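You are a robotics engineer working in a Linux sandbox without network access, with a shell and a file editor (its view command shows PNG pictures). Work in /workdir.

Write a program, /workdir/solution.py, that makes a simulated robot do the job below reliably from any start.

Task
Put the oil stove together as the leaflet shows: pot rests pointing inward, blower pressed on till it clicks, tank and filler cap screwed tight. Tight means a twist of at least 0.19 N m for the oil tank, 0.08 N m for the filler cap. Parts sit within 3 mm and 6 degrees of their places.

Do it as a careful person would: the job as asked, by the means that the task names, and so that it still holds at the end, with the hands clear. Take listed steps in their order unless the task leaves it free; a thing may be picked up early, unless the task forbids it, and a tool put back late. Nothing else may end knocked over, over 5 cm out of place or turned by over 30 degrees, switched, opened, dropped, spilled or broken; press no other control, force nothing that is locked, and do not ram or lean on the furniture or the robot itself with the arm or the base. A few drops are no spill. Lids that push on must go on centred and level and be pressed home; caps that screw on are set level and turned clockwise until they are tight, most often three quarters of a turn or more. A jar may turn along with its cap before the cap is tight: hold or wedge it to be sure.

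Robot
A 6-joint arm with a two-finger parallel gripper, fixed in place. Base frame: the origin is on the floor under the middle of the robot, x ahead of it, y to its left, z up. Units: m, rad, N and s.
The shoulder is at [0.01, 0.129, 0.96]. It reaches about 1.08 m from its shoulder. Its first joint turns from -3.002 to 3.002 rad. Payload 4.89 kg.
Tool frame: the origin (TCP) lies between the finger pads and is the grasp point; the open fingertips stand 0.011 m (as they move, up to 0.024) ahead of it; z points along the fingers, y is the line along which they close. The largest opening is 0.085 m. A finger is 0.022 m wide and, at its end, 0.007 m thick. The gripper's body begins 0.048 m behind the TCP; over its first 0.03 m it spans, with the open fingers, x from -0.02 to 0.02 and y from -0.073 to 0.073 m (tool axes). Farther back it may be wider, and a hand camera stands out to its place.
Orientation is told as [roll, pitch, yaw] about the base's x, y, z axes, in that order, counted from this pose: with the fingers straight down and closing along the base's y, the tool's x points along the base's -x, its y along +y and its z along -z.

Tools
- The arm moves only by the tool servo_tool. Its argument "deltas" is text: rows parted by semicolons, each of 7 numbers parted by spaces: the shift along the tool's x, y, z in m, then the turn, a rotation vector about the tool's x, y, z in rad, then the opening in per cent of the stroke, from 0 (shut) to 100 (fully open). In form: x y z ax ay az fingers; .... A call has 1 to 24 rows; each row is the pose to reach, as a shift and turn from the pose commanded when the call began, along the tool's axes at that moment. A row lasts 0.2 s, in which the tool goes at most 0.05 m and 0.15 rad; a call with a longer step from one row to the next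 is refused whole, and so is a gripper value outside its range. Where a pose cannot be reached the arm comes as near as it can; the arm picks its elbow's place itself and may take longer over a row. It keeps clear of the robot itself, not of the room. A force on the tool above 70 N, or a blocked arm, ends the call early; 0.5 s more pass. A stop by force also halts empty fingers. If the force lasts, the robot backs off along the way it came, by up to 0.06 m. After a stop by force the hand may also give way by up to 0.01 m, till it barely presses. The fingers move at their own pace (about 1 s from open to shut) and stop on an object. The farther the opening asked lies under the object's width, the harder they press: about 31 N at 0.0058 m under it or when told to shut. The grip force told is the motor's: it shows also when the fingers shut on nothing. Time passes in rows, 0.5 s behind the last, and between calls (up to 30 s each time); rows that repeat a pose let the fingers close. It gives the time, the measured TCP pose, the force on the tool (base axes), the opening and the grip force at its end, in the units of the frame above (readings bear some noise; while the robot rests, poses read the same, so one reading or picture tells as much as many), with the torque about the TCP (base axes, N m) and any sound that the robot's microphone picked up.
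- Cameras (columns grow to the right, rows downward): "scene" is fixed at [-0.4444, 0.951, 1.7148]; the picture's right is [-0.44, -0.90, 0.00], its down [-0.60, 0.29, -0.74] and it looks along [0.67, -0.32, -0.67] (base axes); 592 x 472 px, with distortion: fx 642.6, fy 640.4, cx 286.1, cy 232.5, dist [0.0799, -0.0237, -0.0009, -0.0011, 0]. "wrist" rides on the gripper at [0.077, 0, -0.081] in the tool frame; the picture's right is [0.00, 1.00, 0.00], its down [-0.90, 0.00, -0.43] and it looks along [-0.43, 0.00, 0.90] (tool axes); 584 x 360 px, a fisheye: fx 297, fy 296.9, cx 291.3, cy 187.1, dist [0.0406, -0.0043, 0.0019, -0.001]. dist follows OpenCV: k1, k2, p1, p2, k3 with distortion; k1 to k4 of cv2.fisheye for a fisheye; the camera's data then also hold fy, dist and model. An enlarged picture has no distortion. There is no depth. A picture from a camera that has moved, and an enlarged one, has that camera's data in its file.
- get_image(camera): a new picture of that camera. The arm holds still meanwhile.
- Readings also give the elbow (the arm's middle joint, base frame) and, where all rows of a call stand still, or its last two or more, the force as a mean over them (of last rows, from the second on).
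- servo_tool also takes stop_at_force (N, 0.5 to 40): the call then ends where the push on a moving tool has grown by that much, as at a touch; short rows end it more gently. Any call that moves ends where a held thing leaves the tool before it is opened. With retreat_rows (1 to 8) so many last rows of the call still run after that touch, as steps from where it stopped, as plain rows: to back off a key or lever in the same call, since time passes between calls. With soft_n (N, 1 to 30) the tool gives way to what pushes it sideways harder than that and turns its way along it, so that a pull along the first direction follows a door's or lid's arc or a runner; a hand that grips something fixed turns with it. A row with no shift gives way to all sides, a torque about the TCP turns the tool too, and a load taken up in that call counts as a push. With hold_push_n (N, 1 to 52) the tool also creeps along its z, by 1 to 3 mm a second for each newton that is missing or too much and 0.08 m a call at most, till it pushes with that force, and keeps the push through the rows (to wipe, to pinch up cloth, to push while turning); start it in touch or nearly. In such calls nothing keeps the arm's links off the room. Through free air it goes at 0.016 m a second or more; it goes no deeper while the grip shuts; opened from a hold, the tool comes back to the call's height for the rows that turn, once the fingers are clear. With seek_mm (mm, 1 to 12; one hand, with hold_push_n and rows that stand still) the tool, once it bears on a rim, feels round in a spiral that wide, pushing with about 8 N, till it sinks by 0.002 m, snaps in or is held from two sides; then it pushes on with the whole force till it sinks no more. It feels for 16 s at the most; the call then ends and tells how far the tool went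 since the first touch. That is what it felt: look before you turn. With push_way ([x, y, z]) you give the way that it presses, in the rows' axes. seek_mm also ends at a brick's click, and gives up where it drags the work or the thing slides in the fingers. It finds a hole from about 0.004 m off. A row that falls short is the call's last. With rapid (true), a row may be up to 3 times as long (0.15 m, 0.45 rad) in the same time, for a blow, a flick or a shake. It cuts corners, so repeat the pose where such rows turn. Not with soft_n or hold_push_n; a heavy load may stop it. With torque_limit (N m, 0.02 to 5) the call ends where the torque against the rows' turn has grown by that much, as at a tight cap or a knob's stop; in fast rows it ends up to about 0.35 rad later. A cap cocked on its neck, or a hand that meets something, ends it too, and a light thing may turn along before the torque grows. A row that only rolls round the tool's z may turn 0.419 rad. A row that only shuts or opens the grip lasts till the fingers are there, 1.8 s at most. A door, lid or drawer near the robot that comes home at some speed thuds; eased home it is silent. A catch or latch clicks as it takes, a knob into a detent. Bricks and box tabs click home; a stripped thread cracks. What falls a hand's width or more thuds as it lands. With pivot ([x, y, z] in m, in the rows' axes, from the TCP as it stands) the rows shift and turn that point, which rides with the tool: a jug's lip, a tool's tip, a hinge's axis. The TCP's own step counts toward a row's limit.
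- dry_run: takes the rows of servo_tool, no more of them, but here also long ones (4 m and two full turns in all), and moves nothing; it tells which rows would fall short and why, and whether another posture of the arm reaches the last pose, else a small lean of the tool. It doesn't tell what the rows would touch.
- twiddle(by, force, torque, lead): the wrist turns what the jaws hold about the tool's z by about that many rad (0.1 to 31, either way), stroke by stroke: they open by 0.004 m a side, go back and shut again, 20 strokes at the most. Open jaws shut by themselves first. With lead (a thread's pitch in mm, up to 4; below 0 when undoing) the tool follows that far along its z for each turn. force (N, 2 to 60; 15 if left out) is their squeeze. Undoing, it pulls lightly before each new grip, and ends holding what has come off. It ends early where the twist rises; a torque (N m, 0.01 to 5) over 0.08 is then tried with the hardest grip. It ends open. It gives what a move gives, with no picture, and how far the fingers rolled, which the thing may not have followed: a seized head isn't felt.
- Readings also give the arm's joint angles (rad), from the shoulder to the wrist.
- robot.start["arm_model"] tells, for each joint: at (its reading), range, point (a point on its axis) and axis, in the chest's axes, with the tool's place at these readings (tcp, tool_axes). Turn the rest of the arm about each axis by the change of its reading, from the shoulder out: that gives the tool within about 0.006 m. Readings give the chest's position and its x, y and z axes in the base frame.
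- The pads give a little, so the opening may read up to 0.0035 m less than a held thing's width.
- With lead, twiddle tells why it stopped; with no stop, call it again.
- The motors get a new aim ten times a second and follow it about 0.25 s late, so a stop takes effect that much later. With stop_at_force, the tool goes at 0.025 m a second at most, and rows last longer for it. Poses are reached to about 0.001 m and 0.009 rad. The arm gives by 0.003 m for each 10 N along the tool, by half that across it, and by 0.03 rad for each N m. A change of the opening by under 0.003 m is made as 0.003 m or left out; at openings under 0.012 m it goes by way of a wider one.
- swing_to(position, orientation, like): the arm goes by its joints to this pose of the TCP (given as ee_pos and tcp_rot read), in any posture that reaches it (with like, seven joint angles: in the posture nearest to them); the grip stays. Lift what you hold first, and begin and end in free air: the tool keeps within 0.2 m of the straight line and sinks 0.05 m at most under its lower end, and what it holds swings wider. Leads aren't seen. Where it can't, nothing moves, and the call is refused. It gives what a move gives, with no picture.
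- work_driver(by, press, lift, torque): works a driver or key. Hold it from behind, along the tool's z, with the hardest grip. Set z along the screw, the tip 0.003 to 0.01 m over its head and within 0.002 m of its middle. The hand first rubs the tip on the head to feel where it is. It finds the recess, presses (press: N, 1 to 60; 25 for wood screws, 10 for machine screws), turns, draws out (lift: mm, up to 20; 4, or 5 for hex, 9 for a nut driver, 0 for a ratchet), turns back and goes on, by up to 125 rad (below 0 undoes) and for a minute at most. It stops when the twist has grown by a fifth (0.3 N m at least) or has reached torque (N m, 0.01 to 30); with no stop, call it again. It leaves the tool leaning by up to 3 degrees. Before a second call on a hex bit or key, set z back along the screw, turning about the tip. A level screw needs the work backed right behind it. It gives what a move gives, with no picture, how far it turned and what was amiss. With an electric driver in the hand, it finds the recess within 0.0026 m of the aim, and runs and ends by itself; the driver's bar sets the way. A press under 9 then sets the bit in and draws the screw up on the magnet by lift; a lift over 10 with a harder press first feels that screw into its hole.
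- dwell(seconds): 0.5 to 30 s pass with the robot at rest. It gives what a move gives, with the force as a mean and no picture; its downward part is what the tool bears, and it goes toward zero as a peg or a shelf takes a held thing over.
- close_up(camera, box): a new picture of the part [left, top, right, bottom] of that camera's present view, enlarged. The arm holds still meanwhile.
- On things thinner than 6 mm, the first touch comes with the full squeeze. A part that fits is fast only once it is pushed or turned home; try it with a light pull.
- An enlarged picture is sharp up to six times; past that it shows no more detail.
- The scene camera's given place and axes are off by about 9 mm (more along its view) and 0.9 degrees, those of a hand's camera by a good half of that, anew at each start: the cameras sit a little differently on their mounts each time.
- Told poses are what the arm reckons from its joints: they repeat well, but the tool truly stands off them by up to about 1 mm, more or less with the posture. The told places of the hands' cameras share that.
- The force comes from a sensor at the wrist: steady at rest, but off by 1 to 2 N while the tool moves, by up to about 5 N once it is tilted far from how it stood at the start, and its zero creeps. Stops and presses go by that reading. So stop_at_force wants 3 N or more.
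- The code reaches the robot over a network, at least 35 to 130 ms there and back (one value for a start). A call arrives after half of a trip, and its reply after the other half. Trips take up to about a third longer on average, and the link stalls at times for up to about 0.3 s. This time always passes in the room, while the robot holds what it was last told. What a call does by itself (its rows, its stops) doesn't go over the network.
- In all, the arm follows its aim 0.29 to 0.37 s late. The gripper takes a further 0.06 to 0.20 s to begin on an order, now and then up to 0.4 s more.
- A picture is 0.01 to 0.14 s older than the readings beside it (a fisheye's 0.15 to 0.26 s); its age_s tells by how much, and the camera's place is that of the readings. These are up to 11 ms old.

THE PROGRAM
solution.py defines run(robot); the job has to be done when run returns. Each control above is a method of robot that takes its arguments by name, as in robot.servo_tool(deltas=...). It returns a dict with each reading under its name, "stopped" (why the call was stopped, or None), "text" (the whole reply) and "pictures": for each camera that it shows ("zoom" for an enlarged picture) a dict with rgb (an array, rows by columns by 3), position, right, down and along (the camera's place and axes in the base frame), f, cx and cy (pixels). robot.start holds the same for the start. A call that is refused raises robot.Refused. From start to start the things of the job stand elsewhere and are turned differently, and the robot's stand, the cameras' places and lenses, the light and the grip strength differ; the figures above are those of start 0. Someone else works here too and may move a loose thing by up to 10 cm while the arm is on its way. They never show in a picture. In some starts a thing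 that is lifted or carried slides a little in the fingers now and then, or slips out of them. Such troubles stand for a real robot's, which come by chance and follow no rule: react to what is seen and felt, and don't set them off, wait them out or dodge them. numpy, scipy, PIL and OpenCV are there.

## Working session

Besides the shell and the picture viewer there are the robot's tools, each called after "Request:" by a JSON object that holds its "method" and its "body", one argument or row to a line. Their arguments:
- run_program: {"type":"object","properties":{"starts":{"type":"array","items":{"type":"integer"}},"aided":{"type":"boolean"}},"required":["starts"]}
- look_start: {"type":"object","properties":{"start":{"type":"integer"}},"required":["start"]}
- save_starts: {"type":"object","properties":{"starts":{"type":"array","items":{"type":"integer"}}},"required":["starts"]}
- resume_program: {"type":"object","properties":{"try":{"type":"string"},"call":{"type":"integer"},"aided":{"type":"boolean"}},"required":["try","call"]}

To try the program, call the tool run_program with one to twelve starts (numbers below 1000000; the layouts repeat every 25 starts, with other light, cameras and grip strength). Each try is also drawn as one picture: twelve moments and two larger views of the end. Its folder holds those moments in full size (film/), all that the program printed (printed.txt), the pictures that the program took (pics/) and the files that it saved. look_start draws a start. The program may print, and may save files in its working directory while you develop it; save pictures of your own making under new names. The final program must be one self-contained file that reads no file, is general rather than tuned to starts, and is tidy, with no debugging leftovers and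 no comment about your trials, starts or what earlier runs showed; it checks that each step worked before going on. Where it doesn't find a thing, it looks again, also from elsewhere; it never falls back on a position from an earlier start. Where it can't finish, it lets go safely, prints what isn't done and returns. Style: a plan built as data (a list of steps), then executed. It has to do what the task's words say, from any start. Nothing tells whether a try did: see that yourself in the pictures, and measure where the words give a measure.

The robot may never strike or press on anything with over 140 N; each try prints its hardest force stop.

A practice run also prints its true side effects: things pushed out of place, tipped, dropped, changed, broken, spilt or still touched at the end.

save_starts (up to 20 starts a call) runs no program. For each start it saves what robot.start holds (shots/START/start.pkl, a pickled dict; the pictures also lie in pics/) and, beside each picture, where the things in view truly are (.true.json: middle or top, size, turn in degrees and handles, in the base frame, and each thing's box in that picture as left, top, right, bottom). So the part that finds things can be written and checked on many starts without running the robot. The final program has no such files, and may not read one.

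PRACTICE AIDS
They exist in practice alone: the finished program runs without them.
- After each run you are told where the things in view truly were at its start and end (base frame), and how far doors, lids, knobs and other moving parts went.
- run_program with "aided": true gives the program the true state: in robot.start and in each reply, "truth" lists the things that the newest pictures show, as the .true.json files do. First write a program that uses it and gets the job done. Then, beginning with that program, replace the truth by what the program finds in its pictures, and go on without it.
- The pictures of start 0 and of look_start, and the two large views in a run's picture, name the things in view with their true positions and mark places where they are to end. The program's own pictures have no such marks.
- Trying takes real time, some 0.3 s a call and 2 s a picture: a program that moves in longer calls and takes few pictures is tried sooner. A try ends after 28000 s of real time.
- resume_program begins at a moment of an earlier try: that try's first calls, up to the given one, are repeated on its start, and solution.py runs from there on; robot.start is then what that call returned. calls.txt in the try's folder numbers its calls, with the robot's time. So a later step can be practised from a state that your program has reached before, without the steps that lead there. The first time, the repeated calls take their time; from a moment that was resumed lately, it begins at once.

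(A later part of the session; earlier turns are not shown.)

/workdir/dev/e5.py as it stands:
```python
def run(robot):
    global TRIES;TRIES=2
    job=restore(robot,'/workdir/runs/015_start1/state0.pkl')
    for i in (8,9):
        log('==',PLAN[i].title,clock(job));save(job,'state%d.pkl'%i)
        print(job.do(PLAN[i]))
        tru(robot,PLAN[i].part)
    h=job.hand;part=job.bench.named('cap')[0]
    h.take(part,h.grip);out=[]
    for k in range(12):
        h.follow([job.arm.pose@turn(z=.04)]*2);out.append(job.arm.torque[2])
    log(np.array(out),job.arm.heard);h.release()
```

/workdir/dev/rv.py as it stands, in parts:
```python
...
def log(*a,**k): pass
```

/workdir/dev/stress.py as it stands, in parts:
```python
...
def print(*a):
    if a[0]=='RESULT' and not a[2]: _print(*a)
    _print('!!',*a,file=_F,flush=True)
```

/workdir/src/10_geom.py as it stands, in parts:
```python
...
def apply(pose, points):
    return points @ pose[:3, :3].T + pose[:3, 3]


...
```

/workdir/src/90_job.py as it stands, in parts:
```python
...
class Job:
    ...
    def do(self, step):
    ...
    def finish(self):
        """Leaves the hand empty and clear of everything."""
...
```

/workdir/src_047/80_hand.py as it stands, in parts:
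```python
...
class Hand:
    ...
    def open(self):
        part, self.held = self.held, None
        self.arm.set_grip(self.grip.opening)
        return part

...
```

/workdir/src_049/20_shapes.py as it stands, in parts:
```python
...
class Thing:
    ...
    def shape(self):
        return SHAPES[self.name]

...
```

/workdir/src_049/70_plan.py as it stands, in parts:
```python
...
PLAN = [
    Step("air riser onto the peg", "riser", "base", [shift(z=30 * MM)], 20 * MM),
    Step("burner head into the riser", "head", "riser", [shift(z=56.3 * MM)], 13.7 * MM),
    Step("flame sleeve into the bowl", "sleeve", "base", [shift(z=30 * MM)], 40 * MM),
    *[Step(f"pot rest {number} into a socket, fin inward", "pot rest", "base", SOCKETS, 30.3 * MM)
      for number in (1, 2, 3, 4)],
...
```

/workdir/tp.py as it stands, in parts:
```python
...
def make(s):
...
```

View /workdir/runs/049_start143/film.png

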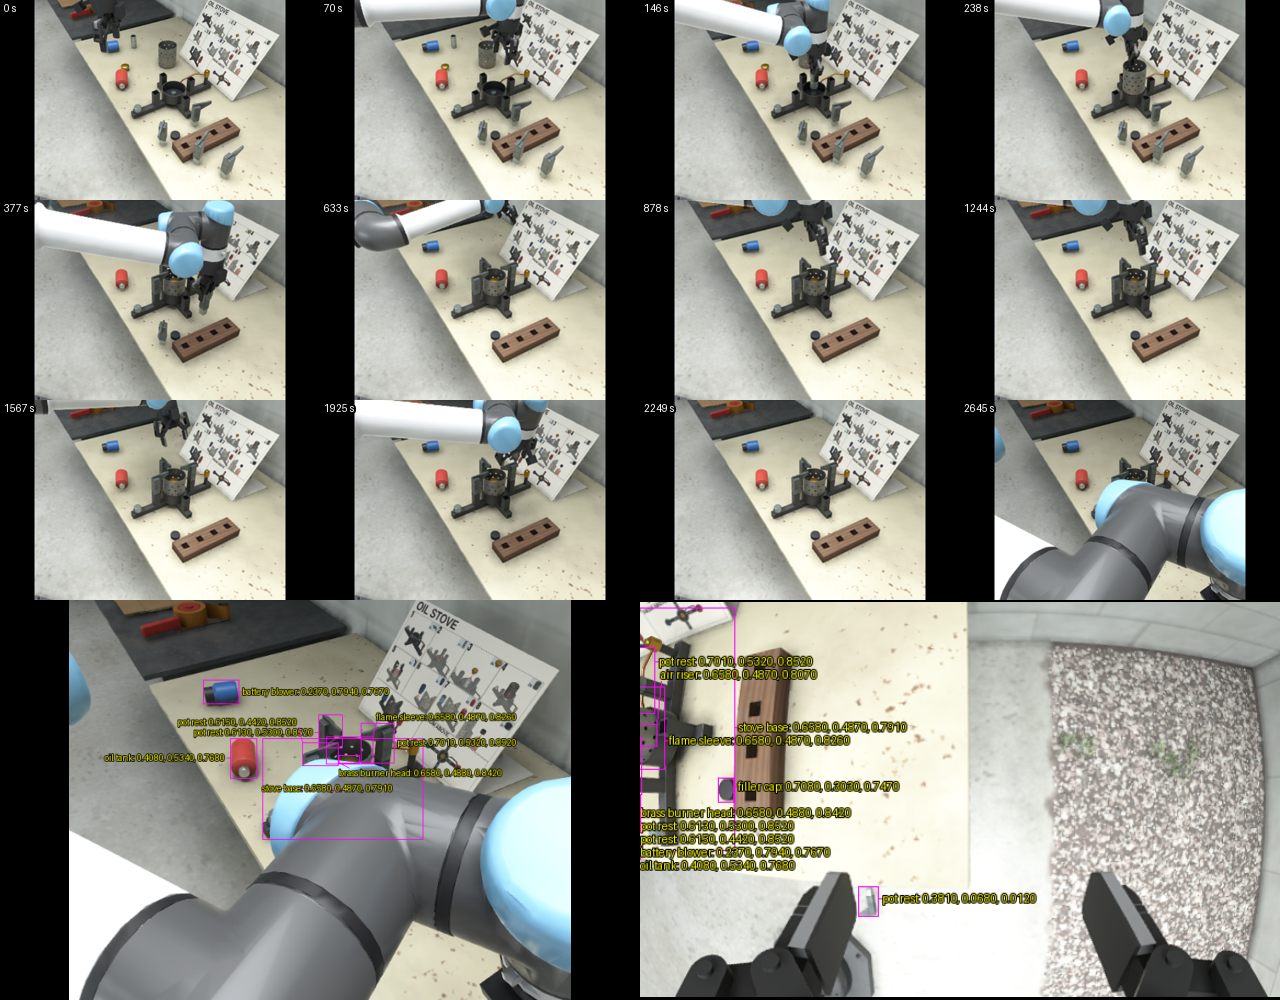

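```bash
cd /workdir && grep -n "inner_places" -A22 src/30_vision.py | head -60; cat tp.py; cat dev/drops.py
```

```text
255:    def inner_places(self):
256-        """Places on the bench that are well inside its edges."""
257-        rows, columns = np.nonzero(cv2.erode(self.top, np.ones((31, 31), np.uint8))[::5, ::5])
258-        return self.low + 5 * self.CELL * np.c_[columns, rows]
259-
260-    def mean(self, volumes, points):
261-        """For each place on the bench, the mean of the volumes at these offsets from it."""
262-        height, width = self.top.shape
263-        total = np.zeros((height, width), np.float32)
264-        for volume, (x, y, z) in zip(volumes, points):
265-            layer, row, column = max(int(z / self.LAYER), 0), round(y / self.CELL), round(x / self.CELL)
266-            total[max(-row, 0):height - max(row, 0), max(-column, 0):width - max(column, 0)] += volume[
267-                layer, max(row, 0):height + min(row, 0), max(column, 0):width + min(column, 0)]
268-        return total / len(points)
269-
270-    def explain(self, thing):
271-        """Takes a known thing out, so that nothing else is found in its place."""
272-        mask = np.zeros(self.top.shape, np.uint8)
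273-        for solid in thing.shape.solids:
274-            corners = (apply(thing.pose, solid.reshape(-1, 3))[:, :2] - self.low) / self.CELL
275-            cv2.fillConvexPoly(mask, cv2.convexHull(np.rint(corners).astype(np.int32)), 1)
276-        top = int((apply(thing.pose, thing.shape.corners)[:, 2].max() - self.bench_z) / self.LAYER) + 1
277-        for filled in self.filled.values():
exec(open('/workdir/load.py').read())
import json,sys
J=[None]
def log(*a,**k):
    if a[0]=='no tipping': J[0].txt.append('NOTIP')
    if a[0]=='tipping': J[0].txt.append('T%d'%a[2])
def save(*a): pass
def clock(j): return ''
def tail(j): return ''
class R:
    Refused=KeyError
class FE:
    def __getattr__(s,n): return lambda *a,**k: True
def make(s):
    S=pickle.load(open(f'shots/{s}/start.pkl','rb'));r=R();r.start=S;j=Job(r);B=j.bench;j.eyes=FE();j.txt=[];j.rows=0;J[0]=j;j.bad=0;j.carry=0
    tr={}
    for f in glob.glob(f'shots/{s}/**/*.true.json',recursive=True):
        t=json.load(open(f));t=t if isinstance(t,list) else t['things']
        for x in t: tr[(x['name'],tuple(x['centre']))]=x
    B.things=true_things(tr.values())
    xy=np.array([t.centre[:2] for t in B.things]);h=cv2.convexHull(xy.astype(np.float32))
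    B.inner=np.array([p for p in itertools.product(np.arange(-1,1,.02),repeat=2) if cv2.pointPolygonTest(h,p,False)>0])
    def follow(poses,**o):
        a,w=B.kinematics.solve(np.array(poses))
        if not w.all() and ((a[:,4]>2.54).any() or (a[:,2]<.05).any() or (abs(a[:,5])>2.95).any()): j.txt.append('OUT:'+sys._getframe(2).f_code.co_name+sys._getframe(3).f_code.co_name)
        if j.hand.held and len(poses)>3 and sys._getframe(2).f_code.co_name=='travel':
            P=np.array([j.arm.pose,*poses])@inv(j.hand.grip.tool);tl=np.arccos(np.clip(P[1:,2,2],-1,1))/DEG;c=P@np.r_[j.hand.held.shape.centre,1];v=norm(np.diff(c[:,:2],axis=0),axis=1)
            j.carry+=len(poses);j.bad+=int(((tl>12)&(tl<78)&(v>.006)).sum())
        j.arm.pose=poses[-1];j.arm.opening=j.hand.grip.width if j.hand.held else j.arm.grip;j.arm.heard='snap';j.rows+=len(poses)
    j.arm.follow=follow;j.hand.pull_holds=lambda h:True;j.hand.twist_on=lambda p:0
    w=j.hand.wring;j.hand.wring=lambda *a:w(*a) or True
    j.hand.tighten=lambda *a:j.hand.loosen() and 1
    g=j.grasp
    def grasp(part,m):
        tl=lambda p:int(round(np.arccos(np.clip(-(p@m.grip.tool)[2,2],-1,1))/DEG))
        j.txt.append('%s%d>%d%s%s'%(part.name[:2],tl(m.source),tl(m.goal),'(%d)'%(m.stroke/DEG) if m.stroke else '','|' if m.final else ','));g(part,m);j.goal=m.goal
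    j.grasp=grasp
    def seated(part,carrier,seat,views): part.pose=carrier.pose@seat;return True
    j.eyes.see_seated=seated
    return j
if __name__=='__main__':
  TRIES=2
  for s in map(int,sys.argv[1:]):
    j=make(s);t0=time.time();ok=[j.do(st) for st in PLAN];j.finish()
    print(s,all(ok),' '.join(j.txt),j.rows,j.carry,j.bad,'%.0fs'%(time.time()-t0),flush=True)
# offline: can the planner recover a part that has dropped somewhere?
import sys,io
exec(open('/workdir/tp.py').read().split("if __name__")[0])
TRIES=1
def case(seed):
    rng=np.random.default_rng(seed);s=int(rng.integers(25));k=int(rng.integers(10));j=make(s);B=j.bench;base=B.named('base')[0]
    j.unchecked=set()
    for st in PLAN[:k]:
        p=max([t for t in B.named(st.part) if not t.step],key=lambda t:norm(t.centre[:2]));seats=j.free_seats(st);p.pose=seats[int(rng.integers(len(seats)))];p.step=st
    st=PLAN[k];p=max([t for t in B.named(st.part) if not t.step],key=lambda t:norm(t.centre[:2]))
    home=p.centre.copy();seat=j.free_seats(st)[0][:3,3]
    for _ in range(200):
        f=rng.choice([0,0,rng.random(),1]);xy=(1-f)*home[:2]+f*seat[:2]+rng.normal(0,.04,2)
        r=int(rng.integers(len(RESTING[p.name])))
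        p.pose=shift(*xy,B.z)@turn(z=rng.random()*2*np.pi)@stance(p.name,RESTING[p.name][r])
        pts=apply(p.pose,p.shape.skin)
        if all(o.shape.distances(apply(inv(o.pose),pts),.01).min()>.002 for o in B.besides(p)) and norm(apply(inv(base.pose),p.centre)[:2])>.06: break
    near=min(B.besides(p),key=lambda o:o.shape.distances(apply(inv(o.pose),pts),.2).min())
    desc='%d L%d %s r%d reach %.2f near %s %.0fmm'%(seed,s,p.name,r,norm(p.centre[:2]-B.kinematics.origin[:2]),near.name,1000*near.shape.distances(apply(inv(near.pose),pts),.2).min())
    return j,st,p,desc
if __name__=='__main__':
  for seed in range(int(sys.argv[1]),int(sys.argv[2])):
    j,st,p,desc=case(seed);t0=time.time();n=len(j.planner.takes(p,p.pose));o=io.StringIO()
    with contextlib.redirect_stdout(o): ok=j.do(st)
    print(ok,desc,'takes',n,' '.join(j.txt),o.getvalue().split(':')[-1].strip(),'%.0fs'%(time.time()-t0),flush=True)
```

```bash
cd /workdir && sed -n 215,260p src/30_vision.py; cat dev/rv.py; cat src/40_arm.py; ls -t /tmp/*.py | head
```

```text
    return {"bench": bench, "grey": neutral - 0.6 * paper, "paper": paper,
            "red": above(red, 0.38, 0.1) * above(blue, -0.25, 0.1),
            "blue": above(blue, 0.33, 0.1), "brass": above(-blue, 0.3, 0.2) * above(-red, -0.4, 0.1),
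            "wood": above(-abs(red - 0.2), -0.12, 0.05) * above(-abs(blue), -0.2, 0.1)}


class Carving:
    """The room just over the bench as cells, carved away wherever a view sees bench behind them."""

    CELL, LAYER, LAYERS = 4 * MM, 8 * MM, 14

    def __init__(self, views, hue, bench_z):
        stations = np.array([view.tool[:2, 3] for view in views])
        self.low, self.bench_z = stations.min(axis=0) - 0.4, bench_z
        size = tuple(np.ceil((np.ptp(stations, axis=0) + 0.8) / self.CELL).astype(int))
        cells = (self.LAYERS, size[1], size[0])
        sums, barest = {}, np.zeros(cells, np.float32)
        for view in views:
            clear = view.clear()
            maps = {name: np.float32(value * clear) for name, value in {"seen": 1, **paint_maps(view, hue)}.items()}
            lens = np.array([[view.focal, 0, view.middle[0]], [0, view.focal, view.middle[1]], [0, 0, 1]])
            for layer in range(self.LAYERS):
                plane = inv(view.pose) @ shift(*self.low, bench_z + (layer + 0.5) * self.LAYER)
                plane = plane[:3, [0, 1, 3]] * [self.CELL, self.CELL, 1]
                ahead = np.add.outer(plane[2, 1] * np.arange(size[1]), plane[2, 0] * np.arange(size[0])) > -plane[2, 2]
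                for name, image in maps.items():
                    spread = ahead * cv2.warpPerspective(image, lens @ plane, size,
                                                         flags=cv2.INTER_LINEAR | cv2.WARP_INVERSE_MAP)
                    if name not in sums:
                        sums[name] = np.zeros(cells, np.float32)
                    sums[name][layer] += spread
                    if name == "bench":
                        barest[layer] = np.maximum(barest[layer], spread)
        seen = np.maximum(sums.pop("seen"), 1.5)
        _, patches, sizes, _ = cv2.connectedComponentsWithStats(np.uint8(barest[0] > 0.5))
        bare = np.uint8(patches == np.argmax(np.r_[0, sizes[1:, cv2.CC_STAT_AREA]]))
        self.top = cv2.fillConvexPoly(bare, cv2.convexHull(cv2.findNonZero(bare)), 1)
        solid = 1 - 0.4 * barest - 0.6 * np.minimum(2 * sums.pop("bench") / seen, barest)
        self.filled = {name: self.top * solid * np.sqrt(sums.pop(name) / seen) for name in list(sums)}

    def inner_places(self):
        """Places on the bench that are well inside its edges."""
        rows, columns = np.nonzero(cv2.erode(self.top, np.ones((31, 31), np.uint8))[::5, ::5])
        return self.low + 5 * self.CELL * np.c_[columns, rows]

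    def mean(self, volumes, points):
# offline helper: views and states of a run
exec(open('/workdir/load.py').read())
import json,re
from PIL import Image
def state(d,i):
    S=pickle.load(open(f'{d}/state{i}.pkl','rb'));m=Mount();m.correction=S['mount']
    return S,m,[Thing(t[0],t[1],None if t[2] is None else PLAN[t[2]],*t[3:]) for t in S['things']]
def cam_in_tool(S):
    st=S['start'];p=shift(*st['ee_pos']);p[:3,:3]=Rotation.from_euler('xyz',st['tcp_rot']).as_matrix()
    return inv(p@FINGERS_DOWN)@camera_pose(st['pictures']['wrist'])
def views_of(d,S,m,opening=0.05):
    C=cam_in_tool(S);out={}
    calls=[int(l.split()[0]) for l in open(d+'/calls.txt') if 'close_up' in l]
    for k,f in zip(calls,sorted(glob.glob(d+'/pics/*_zoom.json'),key=lambda f:int(f.split('/')[-1].split('_')[0]))):
        j=json.load(open(f));j['rgb']=np.array(Image.open(f[:-4]+'png').convert('RGB'))
        out[k]=View(j,m,camera_pose(j)@inv(C),opening)
    return out
def times(d): return {int(l.split()[0]):float(l.split()[1]) for l in open(d+'/calls.txt') if l[0].isdigit()}
def steps(d): return [float(l.split(':')[-1]) if ':' in l else float(l.split()[-1]) for l in open(d+'/log.txt') if l.startswith('==')]
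def _fmt(a):
    if isinstance(a,np.ndarray):
        if a.shape==(4,4): return '<%s mm %s deg>'%(' '.join('%.1f'%x for x in a[:3,3]*1000),' '.join('%.1f'%x for x in rotation_vector(a)/DEG))
        return '['+' '.join('%.3g'%x for x in a.ravel())+']'
    if isinstance(a,(float,np.floating)): return '%.4g'%a
    return str(a)
def log(*a,**k): pass

# ----------------------------------------------------------------------------------------- arm

STROKE = 0.085
ARM_GIVE = 0.3 * MM  # for each newton


def fingertip(opening):
    """How far the fingertips stand ahead of the TCP."""
    return -0.033 + np.sqrt(0.057 ** 2 - (opening / 2 - 0.0057) ** 2)


class Kinematics:
    """Closed-form kinematics of the arm in its elbow-up posture, for stacks of poses."""

    def __init__(self, start):
        model = start["arm_model"]
        joints = [0, 1, 3, 4, 5, 6]
        points = np.array(model["point"])[joints]
        self.origin = points[0] + start["chest position"]
        self.range = np.array(model["range"])[joints] + [0.08, -0.08]
        self.range[4:] = (0.4, 2.48), (-2.85, 2.85)  # bent farther, the open fingers would meet the wrist
        across = np.array(model["axis"][1])
        offsets = np.diff(points, axis=0)
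        aside = offsets @ across
        self.upper, self.fore = norm(offsets - np.outer(aside, across), axis=1)[1:3]
        self.forearm_aside, self.wrist_aside = aside[:3].sum(), aside[:4].sum()
        self.wrist = norm(offsets[4, :2])
        self.hand = norm(points[5] - model["tcp"]) + abs(offsets[4, 2])

    @staticmethod
    def wrist_axes(yaw, pitch, roll):
        return Rotation.from_euler("ZYX", np.c_[yaw, pitch, roll]).as_matrix()

    def solve(self, poses, margin=0.0):
        """Joint angles for these poses, and which of the poses are within reach, with this angle to spare."""
        poses = np.reshape(poses, (-1, 4, 4))
        along = poses[:, :3, 2]
        centre = poses[:, :3, 3] - self.hand * along - self.origin
        out = np.sqrt(np.maximum(norm(centre[:, :2], axis=1) ** 2 - self.wrist_aside ** 2, 1e-6))
        yaw = np.arctan2(centre[:, 1], centre[:, 0]) - np.arctan2(self.wrist_aside, out)
        ahead = along[:, 0] * np.cos(yaw) + along[:, 1] * np.sin(yaw)
        aside = along[:, 1] * np.cos(yaw) - along[:, 0] * np.sin(yaw)
        pitch, roll = np.arctan2(-ahead, -along[:, 2]), np.arcsin(np.clip(aside, -1, 1))
        x, z = out - self.wrist * np.cos(pitch), centre[:, 2] + self.wrist * np.sin(pitch)
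        cosine = (x * x + z * z - self.upper ** 2 - self.fore ** 2) / (2 * self.upper * self.fore)
        elbow = np.arccos(np.clip(cosine, -1, 1))
        shoulder = np.arctan2(x, z) - np.arctan2(self.fore * np.sin(elbow),
                                                 self.upper + self.fore * np.cos(elbow))
        rest = self.wrist_axes(yaw, pitch, roll).transpose(0, 2, 1) @ (poses @ FINGERS_DOWN)[:, :3, :3]
        angles = np.c_[yaw, shoulder, elbow, shoulder + elbow - pitch, np.pi / 2 - roll,
                       -np.arctan2(rest[:, 1, 0], rest[:, 0, 0])]
        within = ((angles > self.range[:, 0] + margin) & (angles < self.range[:, 1] - margin)).all(axis=1)
        # Turned far to a side, the upper arm would meet the robot's body; the sooner, the more it leans back.
        within &= yaw > np.interp(shoulder, [-0.4, 0, 1.2], [-1.2, -1.81, -2.0]) + margin
        within &= yaw < np.interp(shoulder, [-0.4, 0.05], [0.4, 2.1]) - margin
        return angles, within & (x > 0.22) & (norm(poses[:, :2, 3] - self.origin[:2], axis=1) > 0.28)

    def within_reach(self, pose):
        """The nearest pose at the same height that the arm reaches."""
        if self.solve(pose)[1][0]:
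            return pose
        outward = self.facing(pose[:3, 3])[:3, 0]
        turns = np.array([about_vertical(self.origin, angle) for angle in np.arange(-20, 21) * 0.03])
        shifts = np.array([shift(*outward * distance) for distance in np.arange(-75, 40) * 4 * MM])
        poses = np.reshape(turns[:, None] @ shifts @ pose, (-1, 4, 4))
        return poses[np.argmin(norm(poses[:, :3, 3] - pose[:3, 3], axis=1) - self.solve(poses)[1])]

    def facing(self, point):
        """The frame at a point whose x axis leads away from the robot."""
        x, y = point[:2] - self.origin[:2]
        return shift(*point) @ turn(z=np.arctan2(y, x))

    def links(self, angles):
        """Places of the elbow and the three wrist joints, and the poses of the tool."""
        yaw, shoulder, elbow, wrist, roll, spin = angles.T
        pitch, zero = shoulder + elbow - wrist, 0 * yaw
        first = np.c_[self.upper * np.sin(shoulder), zero + self.forearm_aside, self.upper * np.cos(shoulder)]
        second = first + self.fore * np.c_[np.sin(shoulder + elbow), zero, np.cos(shoulder + elbow)]
        third = second + [0, self.wrist_aside - self.forearm_aside, 0]
        fourth = third + self.wrist * np.c_[np.cos(pitch), zero, -np.sin(pitch)]
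        places = np.stack([first, second, third, fourth], axis=1)
        places = places @ self.wrist_axes(yaw, zero, zero).transpose(0, 2, 1) + self.origin
        poses = np.tile(np.eye(4), (len(angles), 1, 1))
        poses[:, :3, :3] = (self.wrist_axes(yaw, pitch, np.pi / 2 - roll) @ self.wrist_axes(-spin, zero, zero)
                            @ FINGERS_DOWN[:3, :3])
        poses[:, :3, 3] = places[:, 3] + self.hand * poses[:, :3, 2]
        return places, poses

    def can_follow(self, poses):
        """Whether the arm can go through these poses, which lie close together, without a jump."""
        angles, within = self.solve(poses)
        return within[1:-1].all() and abs(np.diff(angles, axis=0)).max() < 0.5

    def between(self, start, end, level):
        """Poses from start to end: all joints turn evenly, or, if level, as far as it keeps the tool's lean even."""
        poses = self.links(np.linspace(*self.solve([start, end])[0], 241))[1]
        return tipped(poses, np.linspace(start[2, :3], end[2, :3], 241)) if level else poses

    def sweep(self, start, end, level):
        """Rows from start (left out) to end; level ones if they are asked for and within reach."""
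        poses = self.between(start, end, level and self.can_follow(self.between(start, end, True)))
        steps = inv(poses[:-1]) @ poses[1:]
        effort = np.maximum(norm(steps[:, :3, 3], axis=1) / 0.04, norm(rotation_vector(steps), axis=1) / 0.12)
        effort = np.r_[0, np.cumsum(effort)]
        marks = np.linspace(0, effort[-1], int(effort[-1]) + 2)[1:-1]
        return [*poses[np.searchsorted(effort, marks)], end]


class Arm:
    """Moves the tool and keeps the newest readings."""

    def __init__(self, robot):
        self.robot = robot
        self.kinematics = Kinematics(robot.start)
        self.grip, self.heard = STROKE, ""
        self.note(robot.start)

    def note(self, reply):
        self.pose = shift(*reply["ee_pos"])
        self.pose[:3, :3] = Rotation.from_euler("xyz", reply["tcp_rot"]).as_matrix()
        self.pose = self.pose @ FINGERS_DOWN
        self.opening = reply["opening"]
        self.force = np.array(reply.get("mean force", reply["ft_force"]), float)
        self.torque = np.array(reply["wrist_torque"], float)
        self.text = reply["text"]
        self.heard += "".join(row for row in reply["text"].splitlines() if row.startswith("heard"))
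        return reply["stopped"] or ("out of reach" if "out of reach" in reply["text"] else None)

    def follow(self, poses, **options):
        """Takes the tool through these poses; returns why it stopped early, or None."""
        origin, percent = self.pose, float(np.clip(100 * self.grip / STROKE, 0, 100))
        for first in range(0, len(poses), 24):
            batch = poses[first:first + 24]
            steps = inv(origin) @ np.array(batch)
            rows = np.c_[steps[:, :3, 3], rotation_vector(steps), np.full(len(steps), percent)]
            deltas = "; ".join(" ".join(f"{value:.5f}" for value in row) for row in rows)
            stopped = self.note(self.robot.servo_tool(deltas=deltas, **options))
            if stopped:
                return stopped
            origin = batch[-1]
        return None

        self.grip = opening
        self.follow([self.pose])

    def rest(self, seconds=0.5):
        self.note(self.robot.dwell(seconds=seconds))

/tmp/a.py
/tmp/p.py
/tmp/e.py
/tmp/p10.py
/tmp/p9.py
/tmp/b.py
/tmp/p8.py
/tmp/p7.py
/tmp/p6.py
/tmp/p5.py
```

```bash
cd /workdir && cat /tmp/a.py | head -40; cat dev/log.py | head -60; ls -d runs/04[4-7]* | tr '\n' ' '
```

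```text
exec(open('/workdir/dev/rv.py').read())
d='runs/044_start118'
S,m,things=state(d,6)
kin=Kinematics(S['start'])
b=Bench(kin,S['z'],things);b.inner=S['inner']
pl=Planner(b);base=things[0]
part=[t for t in things if t.name=='pot rest' and not t.step][0]
taken=[t.pose[:3,3] for t in things if t.name=='pot rest' and t.step]
seats=[base.pose@s for s in SOCKETS if all(norm((base.pose@s)[:3,3]-p)>.01 for p in taken)]
mv=pl.next_move(part,pl.takes(part,part.pose),seats,PLAN[6])
st=shift(z=LIFT)@mv.source@mv.grip.tool;en=shift(z=.07)@mv.goal@mv.grip.tool
w=Pathfinder(b,0.015,part,mv.grip).carrying_route(st,en)
hull=cv2.convexHull(b.inner.astype(np.float32))
for p in [st,*w]:
    q=p@inv(mv.grip.tool);print(_fmt(q),'edge %.0f'%(1000*cv2.pointPolygonTest(hull,tuple(q[:2,3]),True)+60))


import pickle, time, sys
_saved=set();_n=[0];JOB=[None];_t0=time.time();_F=open('log.txt','w')
def _fmt(a):
    if isinstance(a,np.ndarray):
        if a.shape==(4,4): return '<%s mm %s deg>'%(' '.join('%.1f'%x for x in a[:3,3]*1000),' '.join('%.1f'%x for x in rotation_vector(a)/DEG))
        return '['+' '.join('%.3g'%x for x in a.ravel())+']'
    if isinstance(a,(float,np.floating)): return '%.4g'%a
    return str(a)
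_print=print
def print(*a):
    _print(*a);_print('!!',*a,file=_F,flush=True)
def log(*args,view=None):
    tag=''
    if view is not None:
        _n[0]+=1;tag=' #%d'%_n[0]
        im=view.rgb[...,::-1].copy();things=JOB[0].bench.things
        for t in things:
            tr=Tracing(t,view,[o for o in things if o is not t],400)
            if len(tr.points)<3: continue
            tr.update(np.eye(4));off,st=tr.match(2.)
            for p,o,s in zip(tr.pixels,off,st): cv2.circle(im,tuple(np.round(p*16).astype(int)),14,(0,255,0) if abs(o)<1.5 and s>.2 else (0,0,255),-1,cv2.LINE_AA,4)
        cv2.imwrite('o%03d.jpg'%_n[0],im)
    _print(' '.join(_fmt(a) for a in args)+tag,file=_F,flush=True)
def save(job,name):
    h=job.hand;g=h.grip
    if name in _saved: return
    _saved.add(name)
    pickle.dump(dict(things=[(t.name,t.pose,PLAN.index(t.step) if t.step else None,t.seat) for t in job.bench.things],z=job.bench.z,inner=job.bench.inner,hue=job.eyes.hue,ahead=job.eyes.ahead,mount=job.eyes.mount.correction,held=job.bench.things.index(h.held) if h.held else None,grip=g and (g.tool,g.width),g=job.arm.grip,start={k:v for k,v in job.arm.robot.start.items()}),open(name,'wb'))
def restore(robot,name):
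    S=pickle.load(open(name,'rb'));robot.start=S['start'];job=Job(robot);JOB[0]=job
    job.bench.things=[Thing(t[0],t[1],None if t[2] is None else PLAN[t[2]],*t[3:]) for t in S['things']]
    job.bench.z,job.bench.inner,job.eyes.hue,job.eyes.mount.correction=S['z'],S['inner'],S['hue'],S['mount']
    job.eyes.ahead=S.get('ahead',job.eyes.ahead)
    job.arm.grip=S['g'];job.arm.rest()
    if S['held'] is not None: h=job.hand;h.held=job.bench.things[S['held']];h.grip=Grip(h.held.name,*S['grip'][:2])
    return job
def tail(job):
    return ' | '.join(l for l in job.arm.text.split('\n') if not l.startswith(('clock','ee_pos','tcp_rot','ft_force','wrist_torque','opening','grasp_force','joint','elbow','chest','mean force')))[:260]
def tru(robot,*names):
    r=robot.get_image(camera='scene')
    log('   truth',[(t['name'],t['centre'],t['yaw'],t['tilt']) for t in r.get('truth',[]) if any(n in t['name'] for n in names)])
def clock(job):
    return job.arm.text.split('clock')[1].split('\n')[0]
_T=open('trace.txt','w');_follow=Arm.follow
def _traced(self,poses,**o):
    r=_follow(self,poses,**o);e=poses[-1]
    _print(self.text.split('clock')[1].split('\n')[0],sys._getframe(2).f_code.co_name,sys._getframe(3).f_code.co_name,len(poses),{k:v for k,v in o.items() if k!='push_way'} or '',_fmt(self.pose),'err',_fmt((self.pose[:3,3]-e[:3,3])*1000),'%.1fdeg'%(gap(self.pose,e)[1]/DEG),_fmt(self.force),_fmt(self.torque),self.opening,' | '.join(l for l in self.text.split('\n') if not l.startswith(('clock','ee_pos','tcp_rot','ft_force','wrist_torque','opening','grasp_force','joint','elbow','chest','mean force')))[:260],file=_T,flush=True)
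    return r
Arm.follow=_traced
runs/044_start117 runs/044_start118 runs/044_start119 runs/044_start120 runs/044_start121 runs/044_start122 runs/044_start135 runs/044_start136 runs/045_start17 runs/046_start123 runs/046_start124 runs/046_start125 runs/046_start126 runs/046_start127 runs/046_start128 runs/046_start129 runs/046_start142 runs/047_start130 runs/047_start131 runs/047_start133 runs/047_start134 runs/047_start137 runs/047_start138 runs/047_start139 runs/047_start140 
```

```bash
cd /workdir && cat > /tmp/s.py <<'E'
exec(open('/workdir/dev/rv.py').read())
import os
def P(s): return np.array([float(x) for x in s.split()[:3]])/1000
for d in sorted(glob.glob('runs/0[34]*')):
    if not os.path.exists(d+'/log.txt') or not os.path.exists(d+'/state0.pkl'): continue
    L=open(d+'/log.txt').read().split('\n')
    try: S=pickle.load(open(d+'/state0.pkl','rb'))
    except Exception as e: continue
    hull=cv2.convexHull(S['inner'].astype(np.float32));src=None
    ed=lambda p:1000*cv2.pointPolygonTest(hull,(float(p[0]),float(p[1])),True)+60
    for i,l in enumerate(L):
        if l.startswith('move'):
            m=re.findall('<([^>]*) mm',l);src=P(m[0])
        if l.startswith('lost'):
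            p=P(re.findall('<([^>]*) mm',l)[0]);name=L[i+1].split(': the ')[-1].split(' slipped')[0]
            nx=[x for x in L[i+1:] if x.startswith('move')][:1]
            q=P(re.findall('<([^>]*) mm',nx[0])[0]) if nx else None
            print(d[5:],name,'src edge %.0f'%ed(src),'lost: from src %.0f h %.0f edge %.0f'%(1000*norm((p-src)[:2]),1000*(p-src)[2],ed(p)),'' if q is None else '| ended %.0f from loss, %.0f from src, edge %.0f'%(1000*norm((q-p)[:2]),1000*norm((q-src)[:2]),ed(q)))
E
python /tmp/s.py
```

```text
030_start54 sleeve src edge 62 lost: from src 28 h 137 edge 78 | ended 123 from loss, 97 from src, edge 48
030_start61 tank src edge 86 lost: from src 20 h 27 edge 70 | ended 168 from loss, 173 from src, edge 153
030_start63 tank src edge 229 lost: from src 1 h 114 edge 230 | ended 97 from loss, 97 from src, edge 325
030_start63 tank src edge 325 lost: from src 134 h 81 edge 193 | ended 272 from loss, 342 from src, edge 33
030_start63 tank src edge 33 lost: from src 138 h 246 edge 149 
034_start17 sleeve src edge 242 lost: from src 20 h 158 edge 237 | ended 28 from loss, 33 from src, edge 265
034_start9 tank src edge 230 lost: from src 17 h 209 edge 232 | ended 17 from loss, 1 from src, edge 229
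035_start82 pot rest src edge 237 lost: from src 98 h 42 edge 283 | ended 316 from loss, 321 from src, edge 64
035_start82 pot rest src edge 257 lost: from src 15 h 25 edge 254 | ended 7 from loss, 12 from src, edge 261
035_start82 pot rest src edge 261 lost: from src 1 h 24 edge 261 | ended 1 from loss, 1 from src, edge 260
035_start83 tank src edge 227 lost: from src 118 h 45 edge 268 | ended 81 from loss, 38 from src, edge 247
035_start83 tank src edge 247 lost: from src 1 h 26 edge 246 | ended 12 from loss, 12 from src, edge 253
037_start86 sleeve src edge 284 lost: from src 360 h 116 edge 196 
037_start89 head src edge 69 lost: from src 76 h 56 edge 116 | ended 28 from loss, 50 from src, edge 94
037_start89 head src edge 94 lost: from src 21 h 43 edge 104 | ended 24 from loss, 10 from src, edge 102
037_start89 pot rest src edge 86 lost: from src 186 h 193 edge 172 | ended 1 from loss, 186 from src, edge 173
037_start89 tank src edge 220 lost: from src 76 h 30 edge 173 | ended 179 from loss, 108 from src, edge 319
037_start89 tank src edge 319 lost: from src 197 h 29 edge 216 
039_start100 tank src edge 219 lost: from src 173 h 12 edge 86 | ended 14 from loss, 159 from src, edge 100
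039_start101 tank src edge 59 lost: from src 135 h 56 edge 134 | ended 18 from loss, 118 from src, edge 127
039_start98 blower src edge 258 lost: from src 100 h 42 edge 162 | ended 22 from loss, 85 from src, edge 173
039_start99 pot rest src edge 79 lost: from src 101 h 39 edge 129 | ended 152 from loss, 60 from src, edge 22
041_start105 tank src edge 144 lost: from src 1 h 26 edge 145 | ended 25 from loss, 26 from src, edge 158
041_start106 sleeve src edge 298 lost: from src 9 h 42 edge 301 | ended 9 from loss, 13 from src, edge 294
041_start108 pot rest src edge 97 lost: from src 102 h 46 edge 173 | ended 206 from loss, 110 from src, edge 54
043_start113 sleeve src edge 266 lost: from src 113 h 80 edge 309 | ended 111 from loss, 28 from src, edge 286
043_start116 pot rest src edge 252 lost: from src 242 h 40 edge 168 | ended 106 from loss, 189 from src, edge 153
043_start132 riser src edge 70 lost: from src 70 h 63 edge 118 | ended 59 from loss, 14 from src, edge 83
044_start117 sleeve src edge 248 lost: from src 1 h 10 edge 248 | ended 1 from loss, 1 from src, edge 248
044_start117 pot rest src edge 196 lost: from src 67 h 69 edge 263 | ended 262 from loss, 326 from src, edge 245
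044_start118 riser src edge 223 lost: from src 10 h 45 edge 228 | ended 10 from loss, 2 from src, edge 224
044_start122 pot rest src edge 174 lost: from src 23 h 75 edge 187 | ended 283 from loss, 300 from src, edge 50
044_start122 pot rest src edge 50 lost: from src 1 h 24 edge 48 | ended 4 from loss, 3 from src, edge 52
046_start125 head src edge 109 lost: from src 30 h 58 edge 122 | ended 41 from loss, 71 from src, edge 137
046_start125 head src edge 73 lost: from src 1 h 25 edge 74 | ended 7 from loss, 7 from src, edge 77
046_start125 head src edge 77 lost: from src 1 h 24 edge 76 | ended 23 from loss, 23 from src, edge 88
047_start130 head src edge 175 lost: from src 1 h 25 edge 176 | ended 3 from loss, 1 from src, edge 174
047_start130 head src edge 174 lost: from src 61 h 86 edge 230 | ended 43 from loss, 20 from src, edge 188
047_start133 head src edge 27 lost: from src 29 h 41 edge 49 | ended 41 from loss, 14 from src, edge 24
047_start133 pot rest src edge 60 lost: from src 187 h 41 edge 150 | ended 43 from loss, 148 from src, edge 145
047_start133 cap src edge 315 lost: from src 55 h 42 edge 329 | ended 19 from loss, 38 from src, edge 331
047_start133 cap src edge 329 lost: from src 18 h 46 edge 312 | ended 88 from loss, 95 from src, edge 291
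```

```bash
cd /workdir && for r in 035_start82 037_start89 039_start99 041_start108 043_start116 044_start117 044_start122 047_start133; do echo "== $r"; grep -B0 -A14 "^lost" runs/$r/log.txt | grep -A14 -B1 "pot rest slipped" | grep "^lost\|^found pot" | cut -c1-150 | head -4; done; grep -n "left the tool" -r runs/049_start143/calls.txt | head -2 | cut -c1-200; sed -n 1,3p runs/049_start143/calls.txt | cut -c1-200
```

```text
== 035_start82
lost <138.3 -816.1 780.9 mm 0.4 -0.2 164.2 deg> stopped in row 10: the held thing left the tool; the commanded pose is now the measured one 0.0152 
found pot rest False <89.2 -842.7 751.8 mm 40.8 -83.2 40.8 deg>
lost <74.8 -845.0 777.1 mm 22.2 -88.2 22.2 deg> stopped in row 8: the held thing left the tool; the commanded pose is now the measured one 0.0152 
found pot rest False <77.8 -839.0 751.6 mm 27.4 -87.0 27.4 deg>
== 037_start89
lost <502.8 467.0 931.4 mm 0.1 -0.1 -59.0 deg> stopped in row 19: the held thing left the tool; the commanded pose is now the measured one 0.0145 hear
found pot rest False <503.8 467.6 746.7 mm 33.8 57.6 -54.0 deg>
== 039_start99
lost <645.6 261.5 779.1 mm 0.0 -0.1 10.5 deg> stopped in row 21: the held thing left the tool; the commanded pose is now the measured one 0.0144 
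found pot rest False <610.1 230.6 752.1 mm -91.7 -51.6 -91.6 deg>
== 041_start108
lost <633.0 458.5 786.0 mm -0.2 -0.3 137.8 deg> stopped in row 8: the held thing left the tool; the commanded pose is now the measured one 0.0144 
found pot rest False <661.4 421.8 751.6 mm -47.0 -80.8 -47.0 deg>
== 043_start116
lost <865.3 186.9 778.2 mm 0.1 -0.1 -83.8 deg> stopped in row 16: the held thing left the tool; the commanded pose is now the measured one 0.0144 
found pot rest False <953.2 245.9 751.0 mm -66.1 74.1 -74.0 deg>
== 044_start117
lost <483.4 -725.1 808.1 mm -0.1 -0.5 -58.6 deg> stopped in row 6: the held thing left the tool; the commanded pose is now the measured one 0.0149 
found pot rest False <469.1 -767.6 747.4 mm 32.6 58.1 -52.2 deg>
== 044_start122
lost <787.3 257.5 815.0 mm 0.2 -0.1 -84.9 deg> stopped in row 7: the held thing left the tool; the commanded pose is now the measured one 0.0144 
found pot rest False <806.6 212.8 752.9 mm 89.1 15.2 15.1 deg>
lost <511.2 325.3 764.0 mm -1.1 1.3 143.3 deg> stopped in row 6: the held thing left the tool; the commanded pose is now the measured one 0.0144 
found pot rest False <514.1 328.2 739.1 mm -0.0 -0.1 143.1 deg>
== 047_start133
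lost <623.9 435.6 780.5 mm -0.3 -0.0 -108.1 deg> stopped in row 21: the held thing left the tool; the commanded pose is now the measured one 0.0144 
found pot rest False <650.4 402.0 751.8 mm 60.5 -81.4 -81.4 deg>
1 3.6 s servo_tool
2 4.7 s dwell
3 4.8 s close_up
```

```bash
cd /workdir && cat > te.py <<'E'
# offline: how many carrying rows run near the bench's edge
import sys,os
exec(open('/workdir/tp.py').read().split("if __name__")[0])
TRIES=2
RUN={}
for d in sorted(glob.glob('runs/0[34]*')):
    if os.path.exists(d+'/state0.pkl') and d>='runs/035': RUN[int(d.split('start')[1])%25]=d
def sim(s):
    j=make(s);S=pickle.load(open(RUN[s]+'/state0.pkl','rb'));j.bench.inner=S['inner']
    hull=cv2.convexHull(S['inner'].astype(np.float32));f=j.arm.follow;j.ex=[]
    def follow(poses,**o):
        if j.hand.held and len(poses)>3 and sys._getframe(2).f_code.co_name=='travel':
            P=np.array(poses)@inv(j.hand.grip.tool);c=P@np.r_[j.hand.held.shape.centre,1]
            e=np.array([1000*cv2.pointPolygonTest(hull,(float(p[0]),float(p[1])),True)+60 for p in c])
            h=np.array([apply(p,j.hand.held.shape.corners)[:,2].min()-j.bench.z for p in P])*1000
            j.ex.append((j.hand.held.name,len(e),int((e<70).sum()),int((e<100).sum()),int(e[0]),int(e.min()),int(h[e<100].max()) if (e<100).any() else 0,int((h>60).sum())))
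        f(poses,**o)
    j.arm.follow=follow
    ok=[j.do(st) for st in PLAN];j.finish()
    print(s,all(ok),'rows',sum(e[1] for e in j.ex),'n70',sum(e[2] for e in j.ex),'n100',sum(e[3] for e in j.ex),'high',sum(e[7] for e in j.ex),' '.join('%s[%d:%d/%d e%d>%d h%d]'%(e[0][:2],*e[1:7]) for e in j.ex if e[3]),flush=True)
for s in map(int,sys.argv[1:]):
    if s in RUN: sim(s)
    else: print(s,'no run')
E
nproc; (python te.py $(seq 0 12) > /tmp/te_a.txt 2>&1 & python te.py $(seq 13 24) > /tmp/te_b.txt 2>&1; wait); cat /tmp/te_a.txt /tmp/te_b.txt | cut -c1-260
```

```text
2
0 True rows 400 n70 29 n100 48 high 222 ri[19:6/10 e1>1 h82] po[51:8/14 e18>18 h43] ca[49:15/24 e18>18 h172]
1 True rows 533 n70 84 n100 140 high 269 ri[19:4/8 e27>27 h105] po[45:7/12 e32>32 h43] bl[48:4/10 e184>60 h41] bl[63:23/27 e60>60 h44] ta[68:34/60 e42>41 h44] ta[45:2/5 e60>60 h42] ca[48:10/18 e32>32 h85]
2 True rows 469 n70 22 n100 37 high 226 ri[24:5/8 e0>0 h83] po[48:8/13 e12>12 h60] bl[60:9/14 e113>35 h204] ca[38:0/2 e82>82 h43]
3 True rows 372 n70 53 n100 80 high 231 po[18:3/5 e39>39 h43] bl[59:50/52 e30>21 h47] ta[63:0/23 e81>81 h42]
4 True rows 424 n70 44 n100 65 high 235 sl[33:3/6 e63>63 h42] po[34:9/16 e11>11 h201] ta[94:32/43 e12>12 h126]
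5 True rows 384 n70 8 n100 18 high 272 po[31:5/7 e323>68 h179] po[31:3/11 e44>44 h150]
6 True rows 423 n70 22 n100 61 high 286 ri[19:5/9 e14>14 h76] po[45:8/14 e18>18 h67] ta[65:0/23 e88>88 h44] ca[42:9/15 e21>21 h196]
7 True rows 430 n70 46 n100 68 high 248 ri[31:1/3 e69>69 h44] he[26:1/3 e67>67 h42] po[57:6/11 e54>54 h74] bl[46:33/35 e59>58 h44] ta[34:0/2 e184>98 h41] ta[48:0/2 e98>98 h44] ca[49:5/12 e51>51 h44]
8 True rows 408 n70 23 n100 65 high 205 ri[34:0/1 e91>91 h43] he[22:4/7 e27>27 h42] po[51:9/15 e29>29 h78] bl[46:0/25 e125>96 h42] bl[23:0/2 e96>96 h43] ta[72:6/8 e186>49 h210] ca[55:4/7 e316>49 h220]
9 True rows 393 n70 40 n100 51 high 263 he[16:7/9 e19>19 h127] po[34:7/10 e20>20 h79] po[16:4/6 e21>21 h43] ta[98:22/26 e69>69 h44]
10 True rows 479 n70 69 n100 101 high 301 po[43:20/29 e1>1 h116] po[53:2/6 e62>62 h47] po[61:9/16 e36>36 h44] ta[106:38/50 e2>2 h206]
11 True rows 455 n70 69 n100 108 high 251 po[43:0/5 e78>78 h43] po[38:8/13 e49>49 h138] po[47:2/8 e61>61 h43] bl[62:24/28 e68>68 h82] ta[69:34/50 e44>44 h44] ta[45:1/4 e60>60 h43]
12 True rows 441 n70 43 n100 94 high 279 ri[25:0/2 e96>96 h48] he[16:1/3 e59>59 h44] po[76:13/21 e26>26 h80] bl[40:24/27 e44>44 h44] ta[58:0/29 e116>74 h98] ca[51:5/12 e52>52 h44]
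13 True rows 421 n70 45 n100 69 high 297 he[21:1/4 e60>60 h42] po[26:4/10 e37>37 h175] bl[38:2/5 e285>60 h85] bl[63:23/28 e60>60 h44] ca[52:15/22 e26>26 h189]
14 True rows 420 n70 53 n100 65 high 213 he[20:0/4 e70>70 h45] po[45:0/6 e76>76 h79] po[33:0/2 e77>77 h43] bl[53:53/53 e0>0 h96]
15 True rows 425 n70 51 n100 69 high 284 po[26:0/1 e99>99 h43] po[21:5/7 e23>23 h44] po[22:2/4 e179>68 h38] po[27:1/3 e68>68 h43] bl[64:31/36 e32>32 h145] ca[57:12/18 e10>10 h80]
16 True rows 423 n70 92 n100 120 high 276 ri[30:7/10 e10>10 h98] he[15:5/8 e29>29 h124] po[33:8/10 e8>8 h81] po[24:0/3 e263>72 h39] po[43:0/6 e72>72 h44] ta[88:54/57 e54>26 h81] ca[56:18/26 e23>23 h174]
17 True rows 440 n70 86 n100 176 high 270 po[40:5/6 e182>69 h177] po[32:0/4 e144>84 h113] po[66:0/5 e73>73 h55] bl[73:9/47 e29>29 h114] ta[62:20/62 e56>25 h211] ca[52:52/52 e7>7 h214]
18 True rows 409 n70 44 n100 62 high 244 po[43:12/20 e32>32 h59] bl[59:9/16 e116>32 h107] ta[73:23/26 e53>53 h44]
19 True rows 366 n70 52 n100 68 high 212 he[16:0/3 e71>71 h55] po[40:0/2 e87>87 h43] po[45:7/13 e42>42 h44] bl[50:45/50 e-5>-5 h96]
20 True rows 392 n70 31 n100 47 high 236 ri[36:1/4 e60>60 h43] po[22:0/2 e90>90 h43] bl[54:6/10 e184>22 h103] ta[56:24/26 e34>34 h43] ca[58:0/5 e76>76 h43]
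21 True rows 381 n70 74 n100 116 high 207 ri[23:2/4 e48>48 h43] po[36:3/8 e53>53 h44] po[58:9/16 e35>35 h43] bl[42:25/27 e7>7 h44] ta[44:28/44 e71>64 h44] ta[42:1/4 e64>64 h42] ca[48:6/13 e47>47 h44]
22 True rows 443 n70 9 n100 21 high 245 he[22:0/2 e79>79 h42] po[60:9/19 e47>47 h57]
23 True rows 476 n70 81 n100 100 high 224 po[26:4/6 e47>47 h43] po[59:13/20 e22>22 h47] ta[54:54/54 e34>30 h44] ta[47:2/5 e60>60 h43] ca[59:8/15 e33>33 h43]
24 True rows 340 n70 38 n100 59 high 171 he[17:0/1 e93>93 h42] po[39:0/5 e99>99 h118] po[20:5/7 e25>25 h43] bl[46:33/46 e56>30 h78]
```

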